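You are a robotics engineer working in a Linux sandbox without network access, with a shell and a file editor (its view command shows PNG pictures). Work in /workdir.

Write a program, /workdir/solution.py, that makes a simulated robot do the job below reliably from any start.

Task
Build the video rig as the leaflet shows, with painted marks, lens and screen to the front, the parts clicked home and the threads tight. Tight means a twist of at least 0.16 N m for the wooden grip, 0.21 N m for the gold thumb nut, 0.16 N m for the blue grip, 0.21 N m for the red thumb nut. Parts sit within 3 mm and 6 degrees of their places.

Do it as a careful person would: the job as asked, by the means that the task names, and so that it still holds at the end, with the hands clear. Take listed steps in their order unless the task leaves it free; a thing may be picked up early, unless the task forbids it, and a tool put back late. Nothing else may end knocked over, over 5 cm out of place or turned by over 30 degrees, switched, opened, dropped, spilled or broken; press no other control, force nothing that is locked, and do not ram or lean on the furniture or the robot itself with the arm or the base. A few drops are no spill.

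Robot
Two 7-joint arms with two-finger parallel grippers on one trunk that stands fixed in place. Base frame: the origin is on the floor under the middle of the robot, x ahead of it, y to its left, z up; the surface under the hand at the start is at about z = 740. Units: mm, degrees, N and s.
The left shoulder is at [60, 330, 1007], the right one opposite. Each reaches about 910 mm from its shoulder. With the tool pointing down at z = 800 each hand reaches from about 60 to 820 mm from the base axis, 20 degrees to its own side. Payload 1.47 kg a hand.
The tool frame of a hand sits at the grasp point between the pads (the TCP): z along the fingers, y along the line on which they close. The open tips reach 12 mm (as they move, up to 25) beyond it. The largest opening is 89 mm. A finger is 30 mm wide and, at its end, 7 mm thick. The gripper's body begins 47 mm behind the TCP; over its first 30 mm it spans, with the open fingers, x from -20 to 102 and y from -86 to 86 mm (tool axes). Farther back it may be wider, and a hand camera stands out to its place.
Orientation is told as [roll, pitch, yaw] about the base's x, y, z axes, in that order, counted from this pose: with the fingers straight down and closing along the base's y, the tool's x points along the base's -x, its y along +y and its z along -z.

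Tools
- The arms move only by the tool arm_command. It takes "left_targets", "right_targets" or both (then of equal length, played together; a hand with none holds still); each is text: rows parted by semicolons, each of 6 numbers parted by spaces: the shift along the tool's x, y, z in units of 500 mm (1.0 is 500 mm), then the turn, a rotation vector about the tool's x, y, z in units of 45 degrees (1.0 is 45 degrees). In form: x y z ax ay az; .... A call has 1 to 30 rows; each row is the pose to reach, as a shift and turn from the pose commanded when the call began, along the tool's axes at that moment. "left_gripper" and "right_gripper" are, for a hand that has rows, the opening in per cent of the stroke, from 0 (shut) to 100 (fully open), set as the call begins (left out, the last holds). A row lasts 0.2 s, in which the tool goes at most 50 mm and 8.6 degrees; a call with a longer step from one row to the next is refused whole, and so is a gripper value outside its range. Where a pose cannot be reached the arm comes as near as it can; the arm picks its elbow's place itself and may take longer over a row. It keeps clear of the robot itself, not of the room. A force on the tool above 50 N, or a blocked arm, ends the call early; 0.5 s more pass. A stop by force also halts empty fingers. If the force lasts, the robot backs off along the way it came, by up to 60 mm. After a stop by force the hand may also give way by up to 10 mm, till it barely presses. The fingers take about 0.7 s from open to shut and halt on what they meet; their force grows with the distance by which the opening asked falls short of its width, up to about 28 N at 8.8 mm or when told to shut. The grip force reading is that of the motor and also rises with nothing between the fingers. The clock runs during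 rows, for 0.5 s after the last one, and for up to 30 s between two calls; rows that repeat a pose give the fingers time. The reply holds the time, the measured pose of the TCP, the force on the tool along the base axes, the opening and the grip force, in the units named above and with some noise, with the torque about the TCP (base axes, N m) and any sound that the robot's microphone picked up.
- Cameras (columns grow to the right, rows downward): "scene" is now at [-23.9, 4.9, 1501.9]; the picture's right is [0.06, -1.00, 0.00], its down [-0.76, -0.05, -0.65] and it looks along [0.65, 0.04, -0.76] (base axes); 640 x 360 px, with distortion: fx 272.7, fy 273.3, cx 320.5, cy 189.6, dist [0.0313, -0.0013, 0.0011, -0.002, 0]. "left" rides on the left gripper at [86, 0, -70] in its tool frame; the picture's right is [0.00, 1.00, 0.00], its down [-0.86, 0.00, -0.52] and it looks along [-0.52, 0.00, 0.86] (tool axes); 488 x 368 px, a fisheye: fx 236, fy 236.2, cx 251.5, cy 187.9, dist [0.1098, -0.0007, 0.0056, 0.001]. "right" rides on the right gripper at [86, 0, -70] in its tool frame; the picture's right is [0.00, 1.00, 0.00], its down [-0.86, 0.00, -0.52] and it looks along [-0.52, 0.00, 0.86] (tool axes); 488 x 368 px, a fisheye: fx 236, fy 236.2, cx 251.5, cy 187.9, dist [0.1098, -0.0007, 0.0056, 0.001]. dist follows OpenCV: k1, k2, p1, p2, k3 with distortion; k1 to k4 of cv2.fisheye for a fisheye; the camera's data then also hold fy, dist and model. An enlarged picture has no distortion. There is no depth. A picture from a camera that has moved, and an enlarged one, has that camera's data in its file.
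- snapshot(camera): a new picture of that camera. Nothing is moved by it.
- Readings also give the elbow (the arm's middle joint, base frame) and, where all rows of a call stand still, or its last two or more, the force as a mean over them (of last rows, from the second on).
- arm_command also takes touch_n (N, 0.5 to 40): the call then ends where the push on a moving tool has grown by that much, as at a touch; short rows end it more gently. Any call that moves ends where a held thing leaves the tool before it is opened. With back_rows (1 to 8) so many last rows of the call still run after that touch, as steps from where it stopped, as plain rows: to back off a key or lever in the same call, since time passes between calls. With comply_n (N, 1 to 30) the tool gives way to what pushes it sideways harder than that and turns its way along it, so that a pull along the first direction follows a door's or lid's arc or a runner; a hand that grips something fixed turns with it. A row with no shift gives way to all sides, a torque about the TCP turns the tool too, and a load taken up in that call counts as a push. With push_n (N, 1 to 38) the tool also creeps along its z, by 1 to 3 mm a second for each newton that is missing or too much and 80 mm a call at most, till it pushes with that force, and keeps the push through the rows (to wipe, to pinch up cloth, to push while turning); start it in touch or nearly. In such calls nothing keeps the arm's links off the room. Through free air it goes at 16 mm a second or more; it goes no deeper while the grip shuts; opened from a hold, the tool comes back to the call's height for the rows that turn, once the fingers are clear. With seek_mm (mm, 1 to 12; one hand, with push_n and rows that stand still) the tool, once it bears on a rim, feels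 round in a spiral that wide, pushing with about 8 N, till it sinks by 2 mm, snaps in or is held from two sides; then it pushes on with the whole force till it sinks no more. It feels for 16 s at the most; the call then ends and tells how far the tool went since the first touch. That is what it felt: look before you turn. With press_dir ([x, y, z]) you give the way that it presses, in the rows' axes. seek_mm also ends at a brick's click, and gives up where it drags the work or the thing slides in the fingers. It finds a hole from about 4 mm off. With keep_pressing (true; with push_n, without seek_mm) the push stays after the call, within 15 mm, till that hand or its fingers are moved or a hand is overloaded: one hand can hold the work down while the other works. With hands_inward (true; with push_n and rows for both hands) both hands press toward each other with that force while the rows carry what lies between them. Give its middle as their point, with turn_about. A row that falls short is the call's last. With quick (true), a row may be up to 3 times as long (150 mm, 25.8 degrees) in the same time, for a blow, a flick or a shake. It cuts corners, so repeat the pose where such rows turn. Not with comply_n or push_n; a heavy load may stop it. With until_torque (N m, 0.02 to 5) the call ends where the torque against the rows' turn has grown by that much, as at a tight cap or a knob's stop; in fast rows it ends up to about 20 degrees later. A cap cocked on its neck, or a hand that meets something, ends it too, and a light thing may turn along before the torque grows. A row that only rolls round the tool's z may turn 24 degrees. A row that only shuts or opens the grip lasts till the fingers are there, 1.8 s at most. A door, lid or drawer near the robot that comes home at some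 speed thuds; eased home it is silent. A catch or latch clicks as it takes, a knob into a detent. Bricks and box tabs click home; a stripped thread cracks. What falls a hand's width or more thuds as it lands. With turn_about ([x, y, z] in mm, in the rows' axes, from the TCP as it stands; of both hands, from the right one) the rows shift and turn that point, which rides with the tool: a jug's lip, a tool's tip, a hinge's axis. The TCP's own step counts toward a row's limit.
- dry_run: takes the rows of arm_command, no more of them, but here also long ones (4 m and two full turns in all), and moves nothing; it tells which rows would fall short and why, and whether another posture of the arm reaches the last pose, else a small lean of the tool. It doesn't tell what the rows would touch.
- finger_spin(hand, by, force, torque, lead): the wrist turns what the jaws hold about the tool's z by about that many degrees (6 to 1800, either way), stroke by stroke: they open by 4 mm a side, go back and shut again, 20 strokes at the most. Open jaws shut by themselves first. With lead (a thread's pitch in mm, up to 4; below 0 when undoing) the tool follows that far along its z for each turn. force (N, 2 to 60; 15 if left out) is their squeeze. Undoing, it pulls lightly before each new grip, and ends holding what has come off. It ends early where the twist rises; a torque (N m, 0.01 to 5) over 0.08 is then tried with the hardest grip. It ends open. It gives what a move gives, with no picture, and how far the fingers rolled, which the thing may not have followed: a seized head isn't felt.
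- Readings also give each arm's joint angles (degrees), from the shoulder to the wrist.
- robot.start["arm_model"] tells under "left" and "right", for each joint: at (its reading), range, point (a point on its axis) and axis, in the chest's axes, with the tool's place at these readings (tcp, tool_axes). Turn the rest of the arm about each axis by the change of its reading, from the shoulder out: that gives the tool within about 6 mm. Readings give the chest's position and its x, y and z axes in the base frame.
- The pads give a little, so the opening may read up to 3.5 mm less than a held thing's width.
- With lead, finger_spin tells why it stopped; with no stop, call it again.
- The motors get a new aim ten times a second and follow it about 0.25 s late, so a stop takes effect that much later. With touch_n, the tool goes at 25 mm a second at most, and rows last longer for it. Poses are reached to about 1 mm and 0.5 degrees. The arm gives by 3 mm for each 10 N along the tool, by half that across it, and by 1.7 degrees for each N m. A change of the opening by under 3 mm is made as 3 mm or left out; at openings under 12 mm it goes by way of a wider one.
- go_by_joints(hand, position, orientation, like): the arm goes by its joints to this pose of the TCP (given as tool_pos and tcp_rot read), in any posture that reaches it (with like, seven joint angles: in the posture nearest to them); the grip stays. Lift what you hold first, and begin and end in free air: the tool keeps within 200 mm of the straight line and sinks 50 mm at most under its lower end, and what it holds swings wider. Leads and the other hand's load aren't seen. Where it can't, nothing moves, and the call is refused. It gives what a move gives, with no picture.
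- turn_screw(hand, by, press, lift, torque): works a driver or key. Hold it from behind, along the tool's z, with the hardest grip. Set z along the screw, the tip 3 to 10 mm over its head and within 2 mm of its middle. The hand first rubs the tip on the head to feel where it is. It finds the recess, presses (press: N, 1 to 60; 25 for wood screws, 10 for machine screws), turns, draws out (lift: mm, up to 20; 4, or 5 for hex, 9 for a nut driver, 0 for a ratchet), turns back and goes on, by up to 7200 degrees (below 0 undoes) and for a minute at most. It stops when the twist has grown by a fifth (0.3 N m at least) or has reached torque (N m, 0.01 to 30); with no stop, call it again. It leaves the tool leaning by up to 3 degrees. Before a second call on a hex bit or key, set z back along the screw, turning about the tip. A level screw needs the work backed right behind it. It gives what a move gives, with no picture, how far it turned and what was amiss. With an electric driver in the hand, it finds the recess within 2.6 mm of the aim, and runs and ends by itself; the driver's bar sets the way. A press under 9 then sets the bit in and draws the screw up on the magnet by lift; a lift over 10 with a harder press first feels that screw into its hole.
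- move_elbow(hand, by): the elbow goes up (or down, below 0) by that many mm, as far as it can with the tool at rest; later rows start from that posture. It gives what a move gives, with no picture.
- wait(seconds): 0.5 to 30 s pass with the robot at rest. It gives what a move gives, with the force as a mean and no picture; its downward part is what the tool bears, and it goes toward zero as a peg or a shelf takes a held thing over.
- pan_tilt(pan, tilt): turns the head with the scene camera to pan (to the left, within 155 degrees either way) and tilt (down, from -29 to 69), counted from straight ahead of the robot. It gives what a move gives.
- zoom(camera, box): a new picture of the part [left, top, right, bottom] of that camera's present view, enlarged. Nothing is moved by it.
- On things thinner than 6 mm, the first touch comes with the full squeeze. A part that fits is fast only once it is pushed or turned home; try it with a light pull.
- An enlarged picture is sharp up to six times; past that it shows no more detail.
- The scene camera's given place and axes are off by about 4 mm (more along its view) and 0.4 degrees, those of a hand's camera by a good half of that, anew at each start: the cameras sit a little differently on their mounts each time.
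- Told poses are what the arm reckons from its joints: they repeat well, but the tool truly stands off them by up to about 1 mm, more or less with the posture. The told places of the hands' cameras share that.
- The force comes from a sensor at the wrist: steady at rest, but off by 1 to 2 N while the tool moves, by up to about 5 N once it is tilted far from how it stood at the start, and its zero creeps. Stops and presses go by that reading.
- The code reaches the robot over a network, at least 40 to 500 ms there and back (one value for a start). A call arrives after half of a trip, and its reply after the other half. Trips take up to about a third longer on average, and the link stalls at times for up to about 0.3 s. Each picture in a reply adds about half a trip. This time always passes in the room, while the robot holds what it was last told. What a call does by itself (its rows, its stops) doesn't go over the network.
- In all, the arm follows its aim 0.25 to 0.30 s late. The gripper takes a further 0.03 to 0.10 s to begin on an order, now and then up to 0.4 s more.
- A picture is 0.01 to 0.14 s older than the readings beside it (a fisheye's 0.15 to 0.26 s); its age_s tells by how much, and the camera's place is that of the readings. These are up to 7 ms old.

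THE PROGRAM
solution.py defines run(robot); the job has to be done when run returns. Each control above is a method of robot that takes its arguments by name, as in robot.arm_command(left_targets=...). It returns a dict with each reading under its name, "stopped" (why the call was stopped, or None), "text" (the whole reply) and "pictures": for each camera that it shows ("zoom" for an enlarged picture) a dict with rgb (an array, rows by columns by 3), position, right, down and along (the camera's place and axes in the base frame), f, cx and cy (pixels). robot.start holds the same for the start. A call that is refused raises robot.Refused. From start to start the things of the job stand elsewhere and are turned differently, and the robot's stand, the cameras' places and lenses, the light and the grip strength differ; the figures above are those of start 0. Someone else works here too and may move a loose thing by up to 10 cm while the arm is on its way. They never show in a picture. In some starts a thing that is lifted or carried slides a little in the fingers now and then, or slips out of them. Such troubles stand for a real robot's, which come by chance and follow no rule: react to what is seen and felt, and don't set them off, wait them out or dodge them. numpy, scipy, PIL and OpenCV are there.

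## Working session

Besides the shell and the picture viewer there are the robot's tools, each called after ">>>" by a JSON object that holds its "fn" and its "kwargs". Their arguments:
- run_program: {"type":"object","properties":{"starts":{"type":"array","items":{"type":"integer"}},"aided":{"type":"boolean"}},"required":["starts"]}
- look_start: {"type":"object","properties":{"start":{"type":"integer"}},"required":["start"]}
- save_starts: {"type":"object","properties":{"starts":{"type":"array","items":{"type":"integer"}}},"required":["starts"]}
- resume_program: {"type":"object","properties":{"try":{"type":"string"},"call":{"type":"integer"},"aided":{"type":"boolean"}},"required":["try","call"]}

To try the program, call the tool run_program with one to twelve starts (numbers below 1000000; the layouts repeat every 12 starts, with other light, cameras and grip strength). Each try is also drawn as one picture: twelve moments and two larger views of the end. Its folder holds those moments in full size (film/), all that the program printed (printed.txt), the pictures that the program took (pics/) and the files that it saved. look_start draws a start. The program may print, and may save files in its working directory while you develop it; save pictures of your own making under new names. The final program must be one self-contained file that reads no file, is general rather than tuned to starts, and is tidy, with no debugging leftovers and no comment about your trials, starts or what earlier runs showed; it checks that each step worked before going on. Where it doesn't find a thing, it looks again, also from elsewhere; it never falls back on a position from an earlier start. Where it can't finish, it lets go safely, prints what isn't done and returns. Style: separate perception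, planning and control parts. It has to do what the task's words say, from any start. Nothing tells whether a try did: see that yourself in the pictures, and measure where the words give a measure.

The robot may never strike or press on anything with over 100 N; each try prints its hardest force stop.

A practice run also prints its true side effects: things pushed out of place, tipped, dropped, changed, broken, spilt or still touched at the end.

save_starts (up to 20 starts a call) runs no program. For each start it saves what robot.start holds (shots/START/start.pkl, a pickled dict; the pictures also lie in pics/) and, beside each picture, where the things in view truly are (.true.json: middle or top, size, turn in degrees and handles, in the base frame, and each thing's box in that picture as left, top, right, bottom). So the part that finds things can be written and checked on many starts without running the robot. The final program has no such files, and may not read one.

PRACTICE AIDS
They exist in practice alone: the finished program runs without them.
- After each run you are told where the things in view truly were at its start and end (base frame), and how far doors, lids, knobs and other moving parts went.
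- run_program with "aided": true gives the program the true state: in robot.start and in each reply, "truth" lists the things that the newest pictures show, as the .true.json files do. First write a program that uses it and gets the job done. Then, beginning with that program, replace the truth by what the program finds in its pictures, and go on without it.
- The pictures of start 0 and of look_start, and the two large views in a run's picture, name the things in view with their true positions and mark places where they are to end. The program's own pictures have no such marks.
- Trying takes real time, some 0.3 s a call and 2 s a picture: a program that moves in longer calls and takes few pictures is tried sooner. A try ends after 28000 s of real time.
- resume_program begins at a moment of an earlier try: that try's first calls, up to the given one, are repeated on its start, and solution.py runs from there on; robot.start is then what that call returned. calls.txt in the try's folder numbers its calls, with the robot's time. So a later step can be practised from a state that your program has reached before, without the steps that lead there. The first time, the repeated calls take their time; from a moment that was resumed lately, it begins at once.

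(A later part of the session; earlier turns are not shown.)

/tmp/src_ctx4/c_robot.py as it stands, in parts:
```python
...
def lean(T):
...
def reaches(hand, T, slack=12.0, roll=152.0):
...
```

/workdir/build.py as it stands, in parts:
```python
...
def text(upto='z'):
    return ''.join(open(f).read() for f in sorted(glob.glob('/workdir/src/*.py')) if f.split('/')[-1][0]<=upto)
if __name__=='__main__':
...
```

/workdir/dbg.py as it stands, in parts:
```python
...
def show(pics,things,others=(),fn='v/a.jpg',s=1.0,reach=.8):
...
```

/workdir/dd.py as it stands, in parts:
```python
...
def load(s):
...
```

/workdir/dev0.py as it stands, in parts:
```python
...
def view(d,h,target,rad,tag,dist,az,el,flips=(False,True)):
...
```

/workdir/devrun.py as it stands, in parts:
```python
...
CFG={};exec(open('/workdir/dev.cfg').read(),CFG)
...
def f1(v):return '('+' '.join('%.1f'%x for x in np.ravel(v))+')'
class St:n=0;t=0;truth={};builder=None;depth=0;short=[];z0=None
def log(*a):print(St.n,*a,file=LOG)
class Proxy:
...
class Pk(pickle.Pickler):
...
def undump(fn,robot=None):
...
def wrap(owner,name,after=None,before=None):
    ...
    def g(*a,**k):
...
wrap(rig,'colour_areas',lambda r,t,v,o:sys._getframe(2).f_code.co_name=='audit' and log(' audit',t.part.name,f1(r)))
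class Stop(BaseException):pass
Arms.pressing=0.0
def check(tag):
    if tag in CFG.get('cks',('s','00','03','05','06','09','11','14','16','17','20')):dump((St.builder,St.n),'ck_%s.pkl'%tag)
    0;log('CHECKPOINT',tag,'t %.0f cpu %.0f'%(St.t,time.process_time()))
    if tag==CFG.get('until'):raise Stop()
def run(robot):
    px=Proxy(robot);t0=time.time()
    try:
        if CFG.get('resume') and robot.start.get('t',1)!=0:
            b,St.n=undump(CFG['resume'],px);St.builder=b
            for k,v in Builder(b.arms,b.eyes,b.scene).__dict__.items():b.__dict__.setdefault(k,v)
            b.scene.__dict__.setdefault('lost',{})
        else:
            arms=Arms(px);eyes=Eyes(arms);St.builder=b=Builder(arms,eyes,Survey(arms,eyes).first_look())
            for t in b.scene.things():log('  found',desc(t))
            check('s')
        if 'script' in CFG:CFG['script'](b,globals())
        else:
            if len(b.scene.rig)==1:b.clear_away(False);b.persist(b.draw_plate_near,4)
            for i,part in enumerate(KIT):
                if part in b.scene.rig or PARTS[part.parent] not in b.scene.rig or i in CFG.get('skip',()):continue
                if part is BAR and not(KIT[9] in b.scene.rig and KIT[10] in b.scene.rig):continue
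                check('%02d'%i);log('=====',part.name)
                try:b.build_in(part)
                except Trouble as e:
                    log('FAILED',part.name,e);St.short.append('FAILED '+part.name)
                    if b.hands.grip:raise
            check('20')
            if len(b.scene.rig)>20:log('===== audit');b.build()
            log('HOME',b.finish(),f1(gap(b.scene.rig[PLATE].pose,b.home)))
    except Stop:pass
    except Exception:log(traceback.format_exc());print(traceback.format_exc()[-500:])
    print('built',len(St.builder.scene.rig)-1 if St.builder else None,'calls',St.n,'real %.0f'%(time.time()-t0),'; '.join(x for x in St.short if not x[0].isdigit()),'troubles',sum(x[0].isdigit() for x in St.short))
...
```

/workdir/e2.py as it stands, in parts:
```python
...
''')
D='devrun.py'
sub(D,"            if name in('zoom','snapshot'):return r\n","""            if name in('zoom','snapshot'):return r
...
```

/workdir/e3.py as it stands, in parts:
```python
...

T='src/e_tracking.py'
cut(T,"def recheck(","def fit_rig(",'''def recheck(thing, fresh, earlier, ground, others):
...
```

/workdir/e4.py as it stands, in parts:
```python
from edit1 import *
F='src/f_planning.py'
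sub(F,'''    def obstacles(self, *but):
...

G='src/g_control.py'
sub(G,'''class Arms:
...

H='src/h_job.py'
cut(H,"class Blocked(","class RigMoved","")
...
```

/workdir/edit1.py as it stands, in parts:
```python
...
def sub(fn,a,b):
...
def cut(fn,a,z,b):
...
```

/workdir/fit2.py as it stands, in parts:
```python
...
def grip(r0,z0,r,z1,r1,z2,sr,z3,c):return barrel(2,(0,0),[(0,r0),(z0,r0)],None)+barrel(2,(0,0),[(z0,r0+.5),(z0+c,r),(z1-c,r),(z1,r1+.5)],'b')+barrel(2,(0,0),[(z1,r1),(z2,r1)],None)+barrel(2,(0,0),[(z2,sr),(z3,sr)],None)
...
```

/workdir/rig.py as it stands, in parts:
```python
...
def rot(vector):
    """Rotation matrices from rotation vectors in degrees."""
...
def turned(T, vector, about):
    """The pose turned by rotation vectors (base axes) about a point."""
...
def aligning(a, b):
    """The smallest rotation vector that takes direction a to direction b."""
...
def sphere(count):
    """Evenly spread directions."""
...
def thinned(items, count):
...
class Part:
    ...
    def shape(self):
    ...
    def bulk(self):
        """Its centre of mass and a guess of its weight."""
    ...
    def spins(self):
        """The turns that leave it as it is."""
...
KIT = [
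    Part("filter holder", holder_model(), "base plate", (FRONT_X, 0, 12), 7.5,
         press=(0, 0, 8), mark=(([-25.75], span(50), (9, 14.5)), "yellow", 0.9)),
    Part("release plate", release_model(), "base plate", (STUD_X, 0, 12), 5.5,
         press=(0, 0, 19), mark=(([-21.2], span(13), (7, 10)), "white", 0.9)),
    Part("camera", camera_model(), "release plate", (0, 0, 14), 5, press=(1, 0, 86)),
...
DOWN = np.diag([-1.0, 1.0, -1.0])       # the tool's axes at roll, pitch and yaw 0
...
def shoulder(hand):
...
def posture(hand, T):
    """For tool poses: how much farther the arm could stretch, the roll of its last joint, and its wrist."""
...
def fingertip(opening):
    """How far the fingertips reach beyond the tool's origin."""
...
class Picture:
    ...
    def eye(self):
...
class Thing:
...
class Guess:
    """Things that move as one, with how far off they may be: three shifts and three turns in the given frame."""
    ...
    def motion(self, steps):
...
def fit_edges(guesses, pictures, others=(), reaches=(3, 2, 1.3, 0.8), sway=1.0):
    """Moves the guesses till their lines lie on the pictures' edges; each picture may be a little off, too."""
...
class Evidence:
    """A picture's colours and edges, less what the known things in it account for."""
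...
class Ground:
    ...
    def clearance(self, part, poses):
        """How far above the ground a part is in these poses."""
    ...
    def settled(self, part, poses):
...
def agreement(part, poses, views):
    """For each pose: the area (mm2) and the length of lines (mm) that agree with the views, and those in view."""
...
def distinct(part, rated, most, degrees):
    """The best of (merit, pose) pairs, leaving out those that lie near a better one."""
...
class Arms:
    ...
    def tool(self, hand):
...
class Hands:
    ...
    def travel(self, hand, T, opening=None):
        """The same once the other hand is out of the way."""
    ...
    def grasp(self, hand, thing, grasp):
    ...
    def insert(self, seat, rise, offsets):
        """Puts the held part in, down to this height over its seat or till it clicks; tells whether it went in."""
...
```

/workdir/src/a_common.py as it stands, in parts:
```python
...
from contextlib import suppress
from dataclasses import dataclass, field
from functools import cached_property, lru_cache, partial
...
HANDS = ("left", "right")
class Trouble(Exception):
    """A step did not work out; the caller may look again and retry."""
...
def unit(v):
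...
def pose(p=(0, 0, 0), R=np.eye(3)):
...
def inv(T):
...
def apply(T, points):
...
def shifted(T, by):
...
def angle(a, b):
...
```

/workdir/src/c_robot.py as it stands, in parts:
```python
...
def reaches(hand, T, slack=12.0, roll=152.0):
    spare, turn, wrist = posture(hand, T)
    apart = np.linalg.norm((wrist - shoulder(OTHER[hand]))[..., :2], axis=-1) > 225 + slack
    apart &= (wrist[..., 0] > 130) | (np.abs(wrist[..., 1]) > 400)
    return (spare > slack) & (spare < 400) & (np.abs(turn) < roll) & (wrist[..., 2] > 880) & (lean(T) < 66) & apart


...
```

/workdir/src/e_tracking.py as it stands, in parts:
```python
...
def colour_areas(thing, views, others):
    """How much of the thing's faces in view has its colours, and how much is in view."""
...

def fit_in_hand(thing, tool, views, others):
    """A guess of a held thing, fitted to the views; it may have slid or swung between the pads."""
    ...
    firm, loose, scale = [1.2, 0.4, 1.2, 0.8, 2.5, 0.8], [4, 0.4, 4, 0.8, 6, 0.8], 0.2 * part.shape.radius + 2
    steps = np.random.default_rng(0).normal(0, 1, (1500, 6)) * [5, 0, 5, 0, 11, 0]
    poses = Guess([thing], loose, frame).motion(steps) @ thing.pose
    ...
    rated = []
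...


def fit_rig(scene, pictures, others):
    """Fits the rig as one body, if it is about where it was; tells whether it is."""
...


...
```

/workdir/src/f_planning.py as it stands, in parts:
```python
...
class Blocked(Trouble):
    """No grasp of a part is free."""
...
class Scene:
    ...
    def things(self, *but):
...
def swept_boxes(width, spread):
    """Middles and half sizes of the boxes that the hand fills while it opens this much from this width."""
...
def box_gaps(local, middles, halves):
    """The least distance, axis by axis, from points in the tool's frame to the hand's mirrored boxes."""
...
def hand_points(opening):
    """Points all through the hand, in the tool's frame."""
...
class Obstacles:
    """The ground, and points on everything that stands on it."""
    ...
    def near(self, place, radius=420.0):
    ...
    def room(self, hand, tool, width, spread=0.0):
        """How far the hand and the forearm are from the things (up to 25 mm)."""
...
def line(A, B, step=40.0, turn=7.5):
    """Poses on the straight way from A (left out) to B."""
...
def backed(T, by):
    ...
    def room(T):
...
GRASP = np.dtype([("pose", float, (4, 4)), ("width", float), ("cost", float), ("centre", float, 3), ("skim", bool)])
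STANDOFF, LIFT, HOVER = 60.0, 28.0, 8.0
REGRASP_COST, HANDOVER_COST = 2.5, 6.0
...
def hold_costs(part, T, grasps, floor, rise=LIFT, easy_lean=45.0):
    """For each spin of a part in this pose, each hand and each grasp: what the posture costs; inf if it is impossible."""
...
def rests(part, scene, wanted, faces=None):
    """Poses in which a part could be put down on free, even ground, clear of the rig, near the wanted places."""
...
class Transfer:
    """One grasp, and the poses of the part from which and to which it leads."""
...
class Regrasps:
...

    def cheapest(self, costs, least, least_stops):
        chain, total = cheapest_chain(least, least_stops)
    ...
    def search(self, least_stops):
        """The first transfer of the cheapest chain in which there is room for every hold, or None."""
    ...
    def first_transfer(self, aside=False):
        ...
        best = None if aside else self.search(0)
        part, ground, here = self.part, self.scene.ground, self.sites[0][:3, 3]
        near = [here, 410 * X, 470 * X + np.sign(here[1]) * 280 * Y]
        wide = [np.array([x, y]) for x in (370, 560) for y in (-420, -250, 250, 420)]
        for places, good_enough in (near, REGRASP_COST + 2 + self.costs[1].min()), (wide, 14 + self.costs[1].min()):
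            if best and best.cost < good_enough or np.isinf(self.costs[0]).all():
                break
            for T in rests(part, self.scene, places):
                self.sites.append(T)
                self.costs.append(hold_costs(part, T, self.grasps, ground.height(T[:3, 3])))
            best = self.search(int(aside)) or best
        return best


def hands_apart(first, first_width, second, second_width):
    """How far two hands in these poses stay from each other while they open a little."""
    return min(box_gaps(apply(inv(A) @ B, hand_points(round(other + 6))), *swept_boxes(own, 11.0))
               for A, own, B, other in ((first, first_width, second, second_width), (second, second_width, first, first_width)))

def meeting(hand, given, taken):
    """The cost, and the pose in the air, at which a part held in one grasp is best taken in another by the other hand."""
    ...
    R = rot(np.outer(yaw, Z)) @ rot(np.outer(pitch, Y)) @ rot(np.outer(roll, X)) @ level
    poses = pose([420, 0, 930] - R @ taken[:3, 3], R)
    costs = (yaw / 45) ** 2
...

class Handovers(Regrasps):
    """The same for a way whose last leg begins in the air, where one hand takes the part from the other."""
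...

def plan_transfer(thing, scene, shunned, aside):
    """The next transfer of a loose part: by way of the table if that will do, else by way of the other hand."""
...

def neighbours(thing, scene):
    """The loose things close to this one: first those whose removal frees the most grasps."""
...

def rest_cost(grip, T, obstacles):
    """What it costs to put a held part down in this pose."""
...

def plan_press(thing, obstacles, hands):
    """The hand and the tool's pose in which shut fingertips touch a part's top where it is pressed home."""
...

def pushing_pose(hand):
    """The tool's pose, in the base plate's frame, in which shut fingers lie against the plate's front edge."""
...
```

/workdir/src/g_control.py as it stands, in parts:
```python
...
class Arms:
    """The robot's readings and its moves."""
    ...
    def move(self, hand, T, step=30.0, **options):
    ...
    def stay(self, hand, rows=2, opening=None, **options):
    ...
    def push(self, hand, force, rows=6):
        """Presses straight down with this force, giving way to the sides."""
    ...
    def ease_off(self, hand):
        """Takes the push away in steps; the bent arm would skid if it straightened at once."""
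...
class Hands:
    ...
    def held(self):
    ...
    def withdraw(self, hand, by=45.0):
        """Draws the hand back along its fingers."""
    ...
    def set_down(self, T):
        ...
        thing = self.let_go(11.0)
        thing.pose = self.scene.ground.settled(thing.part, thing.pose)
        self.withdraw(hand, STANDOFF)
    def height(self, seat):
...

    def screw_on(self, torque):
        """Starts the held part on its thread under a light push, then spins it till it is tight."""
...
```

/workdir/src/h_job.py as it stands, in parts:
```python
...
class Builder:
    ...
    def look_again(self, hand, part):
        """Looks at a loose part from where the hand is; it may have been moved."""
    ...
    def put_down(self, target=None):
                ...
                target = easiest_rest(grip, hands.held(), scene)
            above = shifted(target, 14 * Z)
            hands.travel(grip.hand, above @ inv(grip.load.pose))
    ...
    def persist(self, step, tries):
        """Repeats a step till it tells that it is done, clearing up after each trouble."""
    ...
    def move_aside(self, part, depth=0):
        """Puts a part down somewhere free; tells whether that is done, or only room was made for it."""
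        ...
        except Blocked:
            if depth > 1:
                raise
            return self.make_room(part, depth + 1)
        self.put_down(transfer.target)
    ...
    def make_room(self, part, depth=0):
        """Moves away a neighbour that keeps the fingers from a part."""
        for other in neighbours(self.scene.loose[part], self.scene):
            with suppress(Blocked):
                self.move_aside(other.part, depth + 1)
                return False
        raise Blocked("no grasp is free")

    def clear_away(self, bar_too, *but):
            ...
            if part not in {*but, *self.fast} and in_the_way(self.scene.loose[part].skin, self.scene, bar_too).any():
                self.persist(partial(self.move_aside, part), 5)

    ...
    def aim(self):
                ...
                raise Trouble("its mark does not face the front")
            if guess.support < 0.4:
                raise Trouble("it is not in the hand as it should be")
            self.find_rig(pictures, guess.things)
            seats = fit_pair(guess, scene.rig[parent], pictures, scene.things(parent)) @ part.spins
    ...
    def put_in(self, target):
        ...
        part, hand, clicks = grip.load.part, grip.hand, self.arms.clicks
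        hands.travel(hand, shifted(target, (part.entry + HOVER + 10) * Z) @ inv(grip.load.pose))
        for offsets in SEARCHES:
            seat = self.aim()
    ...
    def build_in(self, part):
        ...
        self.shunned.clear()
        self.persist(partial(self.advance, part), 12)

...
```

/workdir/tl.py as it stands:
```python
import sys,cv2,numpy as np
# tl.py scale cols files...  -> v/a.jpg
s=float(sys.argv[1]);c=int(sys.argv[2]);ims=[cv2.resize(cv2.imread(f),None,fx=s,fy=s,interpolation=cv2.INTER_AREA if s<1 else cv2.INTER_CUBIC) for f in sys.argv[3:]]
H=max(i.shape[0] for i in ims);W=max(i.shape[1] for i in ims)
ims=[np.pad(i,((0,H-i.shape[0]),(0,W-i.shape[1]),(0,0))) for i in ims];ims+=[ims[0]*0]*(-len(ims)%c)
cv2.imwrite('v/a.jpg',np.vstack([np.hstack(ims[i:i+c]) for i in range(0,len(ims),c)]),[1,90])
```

```bash
cd /workdir; cp -r src /tmp/src_022; cat > /tmp/e.py <<'E'
import sys;sys.path.insert(0,'/workdir')
from edit1 import *
sub('src/c_robot.py','(lean(T) < 66)','(lean(T) < 92)')
sub('src/c_robot.py','> 225 + slack','> 245 + slack')
f='src/f_planning.py'
cut(f,'class Handovers(Regrasps):','def plan_transfer(','''def spun(grasp, spin):
    """The same grasp on another one of a part's like sides."""
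    return np.array([(spin @ grasp.pose, grasp.width, grasp.cost, apply(spin, grasp.centre), grasp.skim)], GRASP).view(np.recarray)[0]


def crossing(poses, other):
    """Whether two hands could hold a part in these grasps at once, as far as their directions tell."""
    return np.abs(angle(poses[..., :3, 2], other[:3, 2]) - 112) < 42


class Handovers(Regrasps):
    """The same for a way whose last leg begins in the air, where one hand takes the part from the other."""

    def __init__(self, thing, scene, shunned=(), spread=11.0):
        super().__init__(thing, scene, shunned, spread)
        part, seat, costs = self.part, self.sites[1], self.costs[1]
        for flat in np.argsort(costs, axis=None)[:400]:
            hold = np.unravel_index(flat, costs.shape)
            if np.isfinite(costs[hold]) and (1, *hold) not in self.checked:
                super().check(1, *hold)
        self.last_legs = [[], []]       # by the hand that gives
        for cost, spin, h, index in sorted((float(costs[hold[1:]]), *hold[1:]) for hold in self.checked):
            for side in part.spins[::max(1, part.turns // 4)] if cost < np.inf and len(self.last_legs[1 - h]) < 40 else ():
                target = seat @ part.spins[spin] @ inv(side)
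                self.last_legs[1 - h].append(Transfer(HANDS[h], spun(self.grasps[index], side), 11.0, None, target, True, cost))
        self.costs[1], self.checked, self.meetings = np.full((1, 2, len(self.grasps)), np.inf, np.float32), set(), {}
        for h, legs in enumerate(self.last_legs):
            for leg in legs[::-1]:
                self.costs[1][0, h, crossing(self.grasps.pose, leg.grasp.pose)] = HANDOVER_COST + leg.cost

    def check(self, site, spin, h, index):
        if site != 1:
            return super().check(site, spin, h, index)
        grasp, self.costs[1][0, h, index] = self.grasps[index], np.inf
        self.checked.add((1, 0, h, index))
        for leg in self.last_legs[h]:
            taken = leg.grasp
            if crossing(grasp.pose, taken.pose) and hands_apart(grasp.pose, grasp.width, taken.pose, taken.width) > 3.5:
                extra, T = meeting(HANDS[h], grasp.pose, taken.pose)
                if extra < np.inf:
                    self.costs[1][0, h, index] = HANDOVER_COST + leg.cost + extra
                    self.meetings[h, index] = replace(leg, source=T)
                    break

    def transfer(self, first, second, cost):
        transfer = super().transfer(first, second, cost)
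        if not transfer.final:
            return transfer
        onward = self.meetings[first[2:]]
        return replace(transfer, target=onward.source, final=False, onward=onward)


''')
sub(f,'''    return min(box_gaps(apply(inv(A) @ B, hand_points(round(other + 6))), *swept_boxes(own, 11.0))
               for A, own, B, other in ((first, first_width, second, second_width), (second, second_width, first, first_width)))''','''    gaps = []
    for A, own, B, other in (first, first_width, second, second_width), (second, second_width, first, first_width):
        points = apply((inv(A) @ B).astype(np.float32), hand_points(round(other + 3)))
        gaps.append(box_gaps(points[points[:, 2] < 45], *swept_boxes(own, 11.0)))
    return min(gaps)''')
sub(f,'poses = pose([420, 0, 930] - R @ taken[:3, 3], R)','poses = pose([450, 0, 940] - R @ taken[:3, 3], R)')
f='src/e_tracking.py'
cut(f,'    steps = np.random.default_rng(0).normal(0, 1, (1500, 6))','def fit_rig(','''    random = np.random.default_rng(0)
    steps = random.normal(0, 1, (2400, 6)) * [4, 0, 4, 0, 11, 0] * random.uniform(0.3, 1.4, (2400, 1))
    steps[::2, :3] -= np.outer(random.uniform(0, 28, 1200), unit(tool[2, :3] * [1, 0, 1]))
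    poses = Guess([thing], loose, frame).motion(steps) @ thing.pose
    area, length, _, lines = agreement(part, poses, views)
    likely = [T for _, T in distinct(part, zip(area / scale + length - 0.1 * lines, poses), 4, 6)]
    rated = []
    for favour, spread, T in [(1.12, firm, thing.pose), (1.05, loose, thing.pose)] + [(1.0, loose, T) for T in likely]:
        guess = Guess([Thing(part, T)], spread, frame)
        fit_edges([guess], [view.picture for view in views], others, (4, 3, 2, 1.3, 0.8))
        alike, area = colour_areas(guess.things[0], views, others)
        lined = guess.seen * (guess.support - 0.4)
        rated.append((favour * ((2.5 * alike - 1.5 * area) / scale + 2 * lined), lined / (guess.seen + 30), guess))
    least = max(support for _, support, _ in rated) - 0.13
    return max((triple for triple in rated if triple[1] > least), key=lambda triple: triple[0])[2]


''')
f='src/h_job.py'
sub(f,'above = shifted(target, 14 * Z)','above = shifted(target, LIFT * Z)')
sub(f,'''        hands.travel(hand, shifted(target, (part.entry + HOVER + 10) * Z) @ inv(grip.load.pose))
''','''        above = shifted(target, np.outer(part.entry + HOVER + np.array([10, 17, 24]), Z)) @ inv(grip.load.pose)
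        hands.travel(hand, above[np.sum(reaches(hand, above[1:], 4))])
''')
sub(f,'''            if guess.support < 0.4:
                raise Trouble("it is not in the hand as it should be")
''','''            if guess.support < 0.4 or part.joint == "thread" and not on_tool_axis(grip):
                raise Trouble("it is not in the hand as it should be")
''')
sub(f,'self.persist(partial(self.advance, part), 12)','self.persist(partial(self.advance, part), 24)')
sub(f,'self.persist(partial(self.move_aside, part), 5)','self.persist(partial(self.move_aside, part), 8)')
sub('src/f_planning.py','def rest_cost(','''def on_tool_axis(grip):
    """Whether a held part would turn on the spot when the wrist rolls."""
    return np.linalg.norm(grip.load.pose[:2, 3]) < 2.2 + grip.load.pose[2, 3] / 40 and lean(grip.load.pose) < 4


def rest_cost(''')
E
python3 /tmp/e.py; grep -n "import" src/a_common.py; sed -i 's/^from dataclasses import dataclass, field$/from dataclasses import dataclass, field, replace/' src/a_common.py; python3 build.py; python3 r1.py 022_start16/k/0915 022_start16/k/0920 022_start18/k/062[69] 021_start12/k/0072 ; timeout 500 python3 p3.py runs/021_start12/ck_00.pkl 1 12 5; grep -h -A1 "inhand" runs/022_start*/log.txt | grep -B1 -E "pair" | head -0; sed -n 56,70p src/a_common.py
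```

```text
7:import copy
8:import itertools
9:import os
10:import re
11:from contextlib import suppress
12:from dataclasses import dataclass, field
13:from functools import cached_property, lru_cache, partial
17:import cv2
18:import numpy as np
19:from scipy.optimize import least_squares
20:from scipy.spatial import ConvexHull, cKDTree
21:from scipy.spatial.transform import Rotation
3092 lines
022_start16/k/0915_hand.pkl monitor sup 0.75 (24.8 0.6) (0.7 0.0) 1.0s
022_start16/k/0920_hand.pkl monitor sup 0.81 (22.6 2.0) (0.7 0.0) 0.4s
022_start18/k/0626_hand.pkl lens hood sup 0.85 (10.9 16.0) (0.0) 0.5s
022_start18/k/0629_hand.pkl lens hood sup 0.76 (15.1 21.4) (0.0) 0.3s
021_start12/k/0072_hand.pkl top bar sup 0.77 (8.0 2.7) (0.8 -0.6) 0.8s
gold thu +0+0+1 rx29 45/68 (12)>H ly29 68/0 | +0+0-1 rx29 30/30 (9)>lx29 0/0 | -1-1+0 NONE@(382.3 -81.8) 52s
memory c -1+0+0 ly24s 0/45 (11)>H rx2 45/0 | +0-1+0 lx2 0/45 (9)>H rx2 45/0 | +0+0+1 rx2 30/67 (12)>H lx2 68/15 | +0+0-1 lx2 0/0 (2)


def inv(T):
    R = np.swapaxes(T[..., :3, :3], -1, -2)
    return pose(-(R @ T[..., :3, 3:])[..., 0], R)


def apply(T, points):
    return np.asarray(points) @ np.swapaxes(T[..., :3, :3], -1, -2) + (T[:3, 3] if T.ndim == 2 else T[..., None, :3, 3])


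def shifted(T, by):
    return pose(by) @ T
```

```bash
cd /workdir; cat > d2.py <<'E'
from dbg import *
import inspect
src=inspect.getsource(rig.__dict__['fit_in_hand'].__closure__[2].cell_contents) if 0 else None
code=open('src/e_tracking.py').read();i=code.index('def fit_in_hand');code=code[i:code.index('def fit_rig')]
code=code.replace('        rated.append(','        print("  sup %.2f seen %.0f alike %.0f area %.0f"%(guess.support,guess.seen,alike,area),f1(gap(guess.pose,thing.pose)),f1((inv(frame)@guess.pose@inv(thing.pose)@frame)[:3,3]),"rate %.0f"%(favour * ((2.5 * alike - 1.5 * area) / scale + 2 * lined)))\n        rated.append(')
exec(code)
for f in sys.argv[1:]:
    thing,tool,pics,others=undump('runs/'+f+'_hand.pkl')[:4];v=[Evidence(p) for p in pics];print(f);g=fit_in_hand(thing,tool,v,others)
show(pics[:1]*1,[thing],fn='v/b.jpg');show(pics[:1],g.things,fn='v/c.jpg')
im=cv2.imread('v/b.jpg');m=pics[0].free;im[~m]=im[~m]*.5+[90,0,0];cv2.imwrite('v/a.jpg',np.hstack([im,cv2.imread('v/c.jpg')]))
E
python3 d2.py 022_start18/k/0629 022_start18/k/0626
```

```text
022_start18/k/0629
  sup 0.84 seen 94 alike 2951 area 3822 (2.0 1.0) (-1.2 0.0 0.3) rate 230
  sup 0.87 seen 94 alike 2870 area 3724 (3.1 2.2) (-1.3 0.1 0.8) rate 217
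  sup 0.76 seen 168 alike 3609 area 4478 (15.1 21.4) (-3.0 0.1 -2.4) rate 292
  sup 0.87 seen 88 alike 3248 area 4102 (9.4 13.1) (-1.7 0.1 -3.4) rate 229
  sup 0.86 seen 105 alike 3315 area 4168 (5.3 1.6) (-3.2 0.1 3.4) rate 248
  sup 0.57 seen 368 alike 3560 area 4590 (23.4 26.2) (-3.3 0.2 18.6) rate 274
022_start18/k/0626
  sup 0.87 seen 94 alike 3177 area 4001 (0.7 0.3) (-0.2 0.3 0.5) rate 262
  sup 0.88 seen 99 alike 3193 area 4008 (0.9 0.4) (-0.2 0.4 0.6) rate 253
  sup 0.85 seen 111 alike 3572 area 4382 (10.9 16.0) (-2.7 0.4 0.2) rate 275
  sup 0.74 seen 104 alike 3212 area 4087 (3.3 4.9) (-2.0 0.0 1.5) rate 213
  sup 0.53 seen 248 alike 3718 area 4647 (19.0 31.7) (-7.9 0.1 -4.3) rate 239
  sup 0.65 seen 90 alike 3330 area 4109 (8.7 12.4) (-1.6 0.3 -2.7) rate 207
```

View /workdir/v/a.jpg

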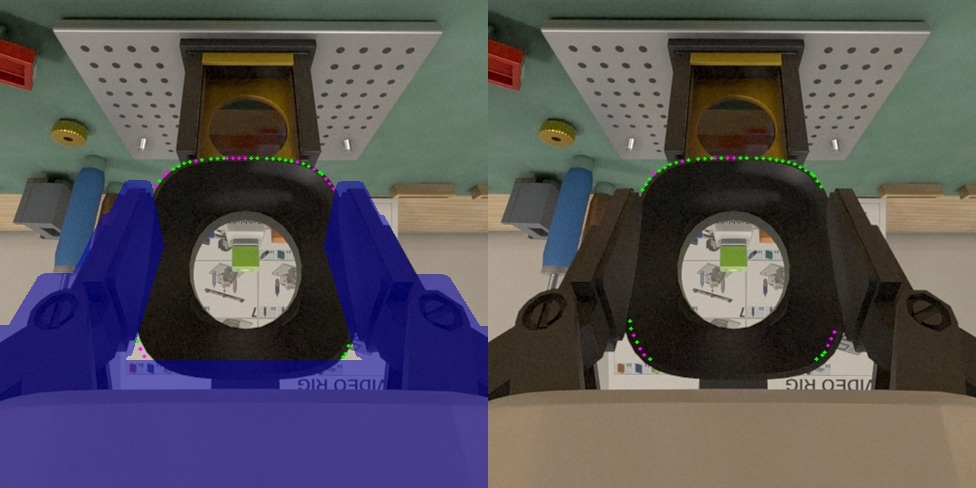

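```bash
cd /workdir; cat > /tmp/e.py <<'E'
import sys;sys.path.insert(0,'/workdir')
from edit1 import *
f='src/e_tracking.py'
cut(f,"        lined = guess.seen * (guess.support - 0.4)",'def fit_rig(','''        merit = favour * ((2.5 * alike - 1.5 * area) / scale + 2 * guess.seen * (guess.support - 0.4))
        rated.append((merit, guess.support + alike / (area + 10), guess))
    best, kept = (max(some, key=lambda rating: rating[0]) for some in (rated, rated[:2]))
    return (kept if kept[1] > best[1] - 0.05 else best)[2]


''')
f='src/f_planning.py'
sub(f,'''            for T in rests(part, self.scene, places):
                self.sites.append(T)
                self.costs.append(hold_costs(part, T, self.grasps, ground.height(T[:3, 3])))
            best = self.search(int(aside)) or best
        return best
''','''            self.add_stops(places)
            best = self.search(int(aside)) or best
        return best

    def add_stops(self, places, faces=None):
        for T in rests(self.part, self.scene, places, faces):
            self.sites.append(T)
            self.costs.append(hold_costs(self.part, T, self.grasps, self.scene.ground.height(T[:3, 3])))
''')
sub(f,"        part, ground, here = self.part, self.scene.ground, self.sites[0][:3, 3]\n","        here = self.sites[0][:3, 3]\n")
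cut(f,'def plan_transfer(','def neighbours(','''def tumbled(part, downs):
    """The part's own directions that point down once it has come to rest, if it is let go with these down."""
    points = part.shape.vertices - part.bulk[0]
    for _ in range(160):
        lowest_points = points[(downs @ points.T).argmax(-1)]
        downs = unit(downs - 0.015 * unit(lowest_points - downs * np.sum(lowest_points * downs, -1, keepdims=True)))
    return downs


def come_to_rest(thing, ground):
    """The pose in which a part will lie that has been let go on the ground."""
    turn = aligning(thing.pose[:3, :3] @ tumbled(thing.part, -thing.pose[2, :3]), -Z)
    return ground.settled(thing.part, turned(thing.pose, turn * (np.linalg.norm(turn) > 12), thing.middle))


class Tumbles(Regrasps):
    """The last resort for a part that can be picked up, but not brought to its seat: it is put down so that it tips over."""

    def __init__(self, thing, scene, shunned=(), spread=11.0):
        super().__init__(thing, scene, shunned, spread)
        self.costs[1] = np.zeros((1, 2, len(self.grasps)), np.float32)
        self.checked = set(itertools.product([1], [0], range(2), range(len(self.grasps))))

    def first_transfer(self, aside=False):
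        part, here, downs = self.part, self.sites[0], sphere(30)
        ends = tumbled(part, downs)
        other = angle(ends[:, None], part.spins[:, :3, :3] @ -here[2, :3]).min(1) > 30
        upright = angle(ends, -Z) < 10
        choices = [[-here[2, :3]]] if aside else [downs[other & upright & (angle(downs, -Z) < 50)], downs[other]]
        for faces in choices if np.isfinite(self.costs[0]).any() and (aside or here[2, 2] < 0.98) else ():
            if len(faces):
                self.add_stops([here[:3, 3], 470 * X + np.sign(here[1, 3]) * 280 * Y], list(faces))
                transfer = self.search(1)
                if transfer:
                    return transfer
        return None


def plan_transfer(thing, scene, shunned, aside):
    """The next transfer of a loose part: by way of the table if that will do, else by way of the other hand."""
    for kind, spread in itertools.product((Regrasps, Handovers, Tumbles), (11.0, 6.0)):
        planner = kind(thing, scene, shunned, spread)
        transfer = planner.first_transfer(aside) if planner.can_pick() else None
        if transfer:
            return transfer
    raise Blocked("no grasp is free")


''')
sub(f,'''    def cheapest(self, costs, least, least_stops):''','''    def can_pick(self):
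        """Whether there is room for any grasp of the part where it lies."""
        costs = self.costs[0]
        for flat in np.argsort(costs, axis=None)[:min(np.isfinite(costs).sum(), 1500)]:
            hold = np.unravel_index(flat, costs.shape)
            if (0, *hold) not in self.checked:
                self.check(0, *hold)
            if np.isfinite(costs[hold]):
                return True
        return False

    def cheapest(self, costs, least, least_stops):''')
sub(f,"if best and best.cost < good_enough or np.isinf(self.costs[0]).all():","if best and best.cost < good_enough:")
sub(f,"for faces in choices if np.isfinite(self.costs[0]).any() and (aside or here[2, 2] < 0.98) else ():","for faces in choices if aside or here[2, 2] < 0.98 else ():")
cut(f,'def plan_press(','def pushing_pose(','''def pressing_poses(thing, point, frame, hands, tilts):
    """Hands, and poses in which their shut fingertips touch a point on top of a thing; the best come first."""
    options, own = [], Obstacles(None, [thing.skin])
    for hand, yaw, tilt, aside in itertools.product(hands, range(0, 360, 15), tilts, (0, 5, -5, 10, -10)):
        R = frame @ rot(yaw * Z) @ DOWN @ rot(tilt * X)
        tool = pose(point - R @ [aside, 6.5 * np.sign(-R[2, 1]) * bool(tilt), fingertip(0)], R)
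        slack, roll, _ = posture(hand, shifted(tool, 12 * Z))
        if reaches(hand, shifted(tool, 12 * Z), 8):
            cost = (2 * np.sin(np.radians(yaw)) ** 2 + (tilt / 15) ** 2 + (aside / 8) ** 2 + 6 / slack + 0.4 * (roll / 150) ** 4
                    + 0.8 * hands.index(hand))
            options.append((cost, hand, tool))
    return ((hand, tool) for _, hand, tool in sorted(options, key=lambda option: option[0])
            if own.room(hand, shifted(tool, 3 * Z), 0.0) > 1.5)


def plan_press(thing, obstacles, hands):
    """The hand and the tool's pose in which shut fingertips touch a part's top where it is pressed home."""
    point = apply(thing.pose, thing.part.press)
    obstacles = obstacles.near(point, 300)
    for hand, tool in pressing_poses(thing, point, thing.pose[:3, :3], hands, (0, 10, -10, 20, -20)):
        if obstacles.room(hand, tool, 0.0) > 1.5:
            return hand, tool
    raise Trouble("there is no room to press it home")


def ways_out(thing, scene, obstacles):
    """Shifts along the ground by which a part could slide into the open; the best come first."""
    skin, rated = thinned(thing.skin, 200), []
    heights = obstacles.points[:, 2]
    tree = cKDTree(obstacles.points[(heights > skin[:, 2].min() + 3) & (heights < skin[:, 2].max() + 40)])
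    least = min(tree.query(skin)[0].min(), 3.0) - 1
    for direction in rot(np.outer(range(0, 360, 20), Z)) @ X:
        for length in range(5, 75, 5):
            there = shifted(thing.pose, length * direction)
            distances = tree.query(skin + length * direction, distance_upper_bound=45)[0].clip(0, 45)
            if distances.min() < least or scene.ground.clearance(thing.part, there) < -3 or there[0, 3] < 320:
                break
            if length >= 20:
                remoteness = min(np.linalg.norm(there[:2, 3] - shoulder(hand)[:2]) for hand in HANDS)
                rated.append((distances.min() + distances.mean() - length / 10 - max(remoteness - 600, 0) / 2, length * direction))
    return [shift for _, shift in sorted(rated, key=lambda pair: -pair[0])]


def plan_drag(thing, scene):
    """A hand, the pose in which its shut fingertips touch the top of a part, and the shift that draws that into the open."""
    skin, mass = thing.skin, apply(thing.pose, thing.part.bulk[0])
    top = skin[np.argmax(skin[:, 2] - 0.4 * np.linalg.norm((skin - mass)[:, :2], axis=1))]
    obstacles = scene.obstacles(thing.part).near(top, 380)
    shifts = ways_out(thing, scene, obstacles)[:60:2]
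    for hand, tool in pressing_poses(thing, top, np.eye(3), list(HANDS), (0, 15, -15, 30, -30, 45, -45)):
        if min(obstacles.room(hand, T, 0.0) for T in (tool, backed(tool, 20), backed(tool, 40))) > 1:
            for shift in shifts:
                if all(reaches(hand, T, 8) and obstacles.room(hand, T, 0.0) > 1 for T in line(tool, shifted(tool, shift), 12)[::-1]):
                    return hand, tool, shift
    raise Blocked("no grasp is free, and it cannot be drawn into the open")


''')
f='src/g_control.py'
sub(f,"thing.pose = self.scene.ground.settled(thing.part, thing.pose)","thing.pose = come_to_rest(thing, self.scene.ground)")
sub(f,'''    def screw_on(self, torque):''','''    def drag(self, hand, tool, shift):
        """From in front of this pose: puts shut fingertips on a part and slides it along the ground."""
        arms = self.arms
        arms.move(hand, backed(tool, 8), 8, touch_n=3) or arms.move(hand, shifted(tool, -4 * Z), 1.5, touch_n=2)
        arms.push(hand, 4, 4)
        arms.move(hand, shifted(arms.tool(hand), shift), 3.5, push_n=4, press_dir=(-arms.tool(hand)[2, :3]).tolist())
        arms.ease_off(hand)
        self.withdraw(hand, STANDOFF)

    def screw_on(self, torque):''')
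f='src/h_job.py'
sub(f,'''        """Moves away a neighbour that keeps the fingers from a part."""
        for other in neighbours(self.scene.loose[part], self.scene):
            with suppress(Blocked):
                self.move_aside(other.part, depth + 1)
                return False
        raise Blocked("no grasp is free")
''','''        """Moves away a neighbour that keeps the fingers from a part, or else draws the part into the open."""
        scene = self.scene
        for other in neighbours(scene.loose[part], scene) if depth < 2 else ():
            with suppress(Blocked):
                self.move_aside(other.part, depth + 1)
                return False
        if depth > 0:
            raise Blocked("no grasp is free")
        hand, tool, shift = plan_drag(scene.loose[part], scene)
        self.hands.travel(hand, backed(tool, 40), 0)
        self.hands.drag(hand, tool, shift)
        scene.loose[part] = Thing(part, shifted(scene.loose[part].pose, shift))
        self.look_again(hand, part)
        return False
''')
sub(f,'''            if depth > 1:
                raise
            return self.make_room(part, depth + 1)''','''            return self.make_room(part, depth)''')
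f='devrun.py'
sub(f,"class Stop(BaseException):pass","""wrap(rig,'plan_drag',lambda r,t,sc:log('PLAN drag',t.part.name,r[0],'lean %.0f'%lean(r[1]),f1(r[2])))
RNG=np.random.default_rng(CFG.get('seed',0));St.drops={}
_follow=Arms.follow
def follow(s,hand,poses,opening=None,rehearse=False,**o):
    g=St.builder and St.builder.hands.grip
    if rehearse and g and g.hand==hand and len(poses)>3:
        i=KIT.index(g.load.part);p=CFG.get('drop',{}).get(i,0)
        if St.drops.get(i,0)<CFG.get('most',1) and RNG.random()<p:
            St.drops[i]=St.drops.get(i,0)+1;k=RNG.integers(0,len(poses)-2)
            if k:_follow(s,hand,poses[:k],None,True)
            log('TROUBLE forced drop',g.load.part.name,f1(St.builder.hands.held().middle))
            _follow(s,hand,poses[k:],g.grasp.width+5);return s.stay(hand,1,g.grasp.width-10)
    return _follow(s,hand,poses,opening,rehearse,**o)
Arms.follow=follow
class Stop(BaseException):pass""")
sub(f,"    px=Proxy(robot);t0=time.time()\n","    px=Proxy(robot);t0=time.time();globals()['RNG']=np.random.default_rng([CFG.get('seed',0),int(robot.start['left_tool_pos'][0]*10)])\n")
E
python3 /tmp/e.py; python3 build.py; python3 r1.py 022_start16/k/0915 022_start16/k/0920 022_start18/k/062[69] 021_start12/k/0072 ; timeout 500 python3 p3.py runs/021_start12/ck_00.pkl 1 12 
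```

```text
3199 lines
022_start16/k/0915_hand.pkl monitor sup 0.75 (24.8 0.6) (0.7 0.0) 1.0s
022_start16/k/0920_hand.pkl monitor sup 0.81 (22.6 2.0) (0.7 0.0) 0.4s
022_start18/k/0626_hand.pkl lens hood sup 0.87 (0.7 0.3) (0.0) 0.5s
022_start18/k/0629_hand.pkl lens hood sup 0.84 (2.0 1.0) (0.0) 0.3s
021_start12/k/0072_hand.pkl top bar sup 0.77 (8.0 2.7) (0.8 -0.6) 1.0s
gold thu +0+0+1 rx29 45/68 (12)>H ly29 68/0 | +0+0-1 rx29 30/30 (9)>lx29 0/0 | -1-1+0 lx29 31/15 (6)>rx29 31/15>lx29 0/0 69s
```

```bash
cd /workdir; grep CHECKPOINT runs/022_start16/log.txt | tr '\n' ';' | sed 's/CHECKPOINT//g;s/ t [0-9]* cpu [0-9]*//g'; cat > dev.cfg <<'E'
keep=1
resume='/workdir/runs/022_start16/ck_14.pkl'
until='14'
cks=()
E
```

```text
59  s;89  00;146  01;180  02;218  03;288  04;318  05;374  06;398  07;423  08;469  09;529  10;616  11;644  12;707  13;762  14;819  15;895  16;966  17;989  18;1105  19;1133  20;
```

>>> {"fn": "resume_program", "kwargs": {"try": "022_start16", "call": 762, "aided": true}}

```text
start 16: the program ran to its end; ended at 2135 s after 59 calls; force stops 0; side effects: none; picture: runs/023_start16/film.png
truly, at the start (base frame, mm): rig base plate middle [695.0, -20.0, 760.0], turned -90.0 degrees; yellow filter middle [780.0, 330.0, 794.0], turned -90.0 degrees; purple filter middle [780.0, 220.0, 794.0], turned -90.0 degrees; lens hood middle [353.0, 284.0, 760.0], turned -28.0 degrees; top bar middle [525.0, -20.0, 759.0], turned -90.0 degrees; white diffuser middle [780.0, -395.0, 779.0], turned -90.0 degrees; release plate middle [600.0, 150.0, 758.0], turned -90.0 degrees; white camera middle [670.0, 205.0, 791.0], turned -90.0 degrees; orange battery middle [390.0, 215.0, 747.0], turned -133.0 degrees; memory card middle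 [540.0, 230.0, 764.0], turned -90.0 degrees; bubble level middle [626.0, 333.0, 759.0], turned 46.0 degrees; filter holder middle [719.0, 319.0, 774.0], turned -112.0 degrees; wooden grip middle [692.0, -233.0, 763.0], turned -160.0 degrees; gold thumb nut middle [629.0, -447.0, 752.0], turned -39.0 degrees; blue grip middle [764.0, -206.0, 763.0], turned 75.0 degrees; red thumb nut middle [502.0, -266.0, 755.0], turned -112.0 degrees
truly, at the end (base frame, mm): rig base plate middle [596.0, -21.0, 760.0], turned -90.0 degrees; yellow filter middle [546.0, -21.0, 815.0], turned -90.0 degrees; purple filter middle [564.0, -21.0, 815.0], turned -91.0 degrees; lens hood middle [511.0, -21.0, 812.0], turned -90.0 degrees; top bar middle [640.0, -20.0, 898.0], turned -90.0 degrees; white diffuser middle [780.0, -395.0, 779.0], turned -90.0 degrees; release plate middle [641.0, -21.0, 771.0], turned -90.0 degrees; white camera middle [621.0, -21.0, 818.0], turned -90.0 degrees; orange battery middle [645.0, 16.0, 833.0], turned -90.0 degrees; memory card middle [645.0, -59.0, 837.0], turned -90.0 degrees; bubble level middle [641.0, -21.0, 867.0], turned 0.0 degrees; filter holder middle [547.0, -21.0, 800.0], turned -90.0 degrees; wooden grip middle [642.0, 76.0, 834.0], turned -159.0 degrees; gold thumb nut middle [642.0, 76.0, 904.0], turned 47.0 degrees; blue grip middle [641.0, -118.0, 834.0], turned -174.0 degrees; red thumb nut middle [641.0, -118.0, 904.0], turned 163.0 degrees
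built 14 calls 821 real 197  troubles 0
```

```bash
cd /workdir; awk '$1<=800' runs/023_start16/log.txt | grep -vE "facing|CHECK" | cut -c1-150 | head -42; ls runs/023_start16/ov | tr '\n' ' '; python3 tl.py 0.5 1 $(ls runs/023_start16/ov/*hand.jpg | head -2)
```

```text
762 ===== red thumb nut
762 PLAN red thumb nut left x 29.4 lean 30/75 HANDOVER cost 12.7 centre (0.0 0.5 6.1)
764    r r19  (299.4 -621.0 1059.0) (0.2 -0.1 130.0) F (0.6 0.8 0.1)  w 32.0
766    l r26 gripper=45.4 (488.0 -300.6 833.4) (0.1 30.0 149.7) F (0.0 -0.5 1.2)  w 39.9
768  recheck red th (518.0 -319.7 757.5) up(-0.00 0.00 -1.00) yaw 180 err(-1.0 -1.7 2.5) moved(2.0) v7/7
769    l r1  (498.0 -307.9 815.5) (0.1 30.0 149.7) F (-0.1 -0.6 1.0)  w 39.9
770    l r8 touch_n=4 (513.4 -316.9 781.7) (0.1 30.0 149.8) F (0.1 -0.6 0.9)  w 39.9
771    l r1 gripper=21.8 (513.5 -316.7 782.2) (0.1 30.1 149.8) F (0.4 -0.6 1.8)  w 28.7
772    l r4 touch_n=5.2 (513.5 -317.4 810.2) (0.1 30.0 149.8) F (0.1 -0.7 0.8)  w 28.4
774    l r28  (448.9 49.0 932.8) (0.2 -74.6 -90.2) F (0.0 -0.8 0.9)  w 28.4
776  inhand sup 0.87 seen 294 d (-0.6 -0.1 2.2) (-0.0 1.7 -0.1) doubt (0.5 0.3 0.4 0.6 0.7 0.8) err(0.7 -1.1 2.2)
778    r r17 gripper=45.4 (451.2 -61.0 954.7) (-77.1 -0.1 179.8) F (3.4 0.1 0.7)  w 39.9
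781  inhand sup 0.79 seen 150 d (0.3 0.1 0.3) (-0.1 0.3 -0.1) doubt (0.5 0.3 0.4 0.6 0.9 0.8) err(0.9 -1.3 1.7)
782    r r1  (449.0 -41.0 947.0) (-77.6 0.0 -179.8) F (3.2 0.1 0.9)  w 39.9
783    r r8 touch_n=4 (449.4 -3.6 939.2) (-77.1 0.0 -179.8) F (3.3 0.2 0.3)  w 39.9
784    r r1 gripper=21.8 (449.5 -3.9 938.9) (-77.0 0.0 -179.8) F (3.9 -0.3 0.6)  w 28.4
785    l r1 gripper=45.4 (448.7 49.2 933.0) (0.6 -74.7 -90.6) F (0.0 -0.6 1.3)  w 40.3
786    l r4  (448.5 106.8 948.6) (0.6 -74.7 -90.5) F (0.3 -0.6 1.2)  w 40.3
788    l r16  (299.3 620.7 1060.2) (0.0 -0.1 -130.0) F (-0.2 -0.5 0.5)  w 40.3
790    r r26  (636.1 -118.4 974.3) (0.0 -0.3 -60.1) F (0.5 -0.2 -0.1)  w 28.4
792  inhand sup 0.75 seen 134 d (-0.4 0.5 -0.5) (-0.1 -0.5 -0.0) doubt (0.6 0.3 0.7 0.7 0.9 0.8) err(0.0 1.0 2.1)
792  rig True (597.0 -21.7 750.1) -0.5 err(1.0 -0.7 2.6)
792  pair seat-nominal (-0.6 0.6 -0.3) (-0.1 0.3 -0.1) held-seat (-3.4 -0.6 44.3) (-0.5 -0.8 0.6)
793    r r4  (640.0 -117.8 949.6) (-0.2 0.4 -60.7) F (0.7 0.5 0.1)  w 28.4
795  inhand sup 0.77 seen 128 d (0.0 0.2 -0.3) (-0.0 -0.2 -0.0) doubt (0.6 0.3 0.7 0.7 0.9 0.8) err(-0.0 0.8 1.8)
795  rig True (597.1 -21.7 750.1) -0.4 err(1.1 -0.7 2.6)
795  pair seat-nominal (-0.4 0.8 -0.5) (0.1 0.4 -0.1) held-seat (-0.1 -0.2 20.3) (-0.3 -0.4 -0.2)
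795  insert rise 0 tool at seat (640.3 -117.8 929.3)
796    r r1  @(0.2 -0.3 14.7) (-0.4 1.1 -60.8) F (0.3 0.3 0.1)  w 28.4
797    r r5 touch_n=3 @(0.3 0.1 8.9) (-0.3 1.1 -60.2) F (1.2 1.1 0.5)  w 28.4 touch5
798    r r8 push_n=4 @(0.4 0.1 8.9) (-0.3 1.1 -60.3) F (-0.3 0.9 3.7) T-0.07 0.10 -0.03 w 28.4
799    r r6 push_n=1 @(0.4 0.1 8.9) (-0.5 1.0 -60.3) F (1.1 1.0 0.7) T-0.18 0.15 -0.02 w 28.4
799  inserted True clicks 6 height 8.9
800    r r6 push_n=6 (640.7 -117.7 938.1) (-0.4 1.0 -60.3) F (-0.9 0.8 5.3) T-0.14 0.18 -0.03 w 28.4
0768_look.jpg 0776_hand.jpg 0781_hand.jpg 0792_hand.jpg 0792_pair.jpg 0795_hand.jpg 0795_pair.jpg 0810_seat.jpg 0821_pair.jpg 
```

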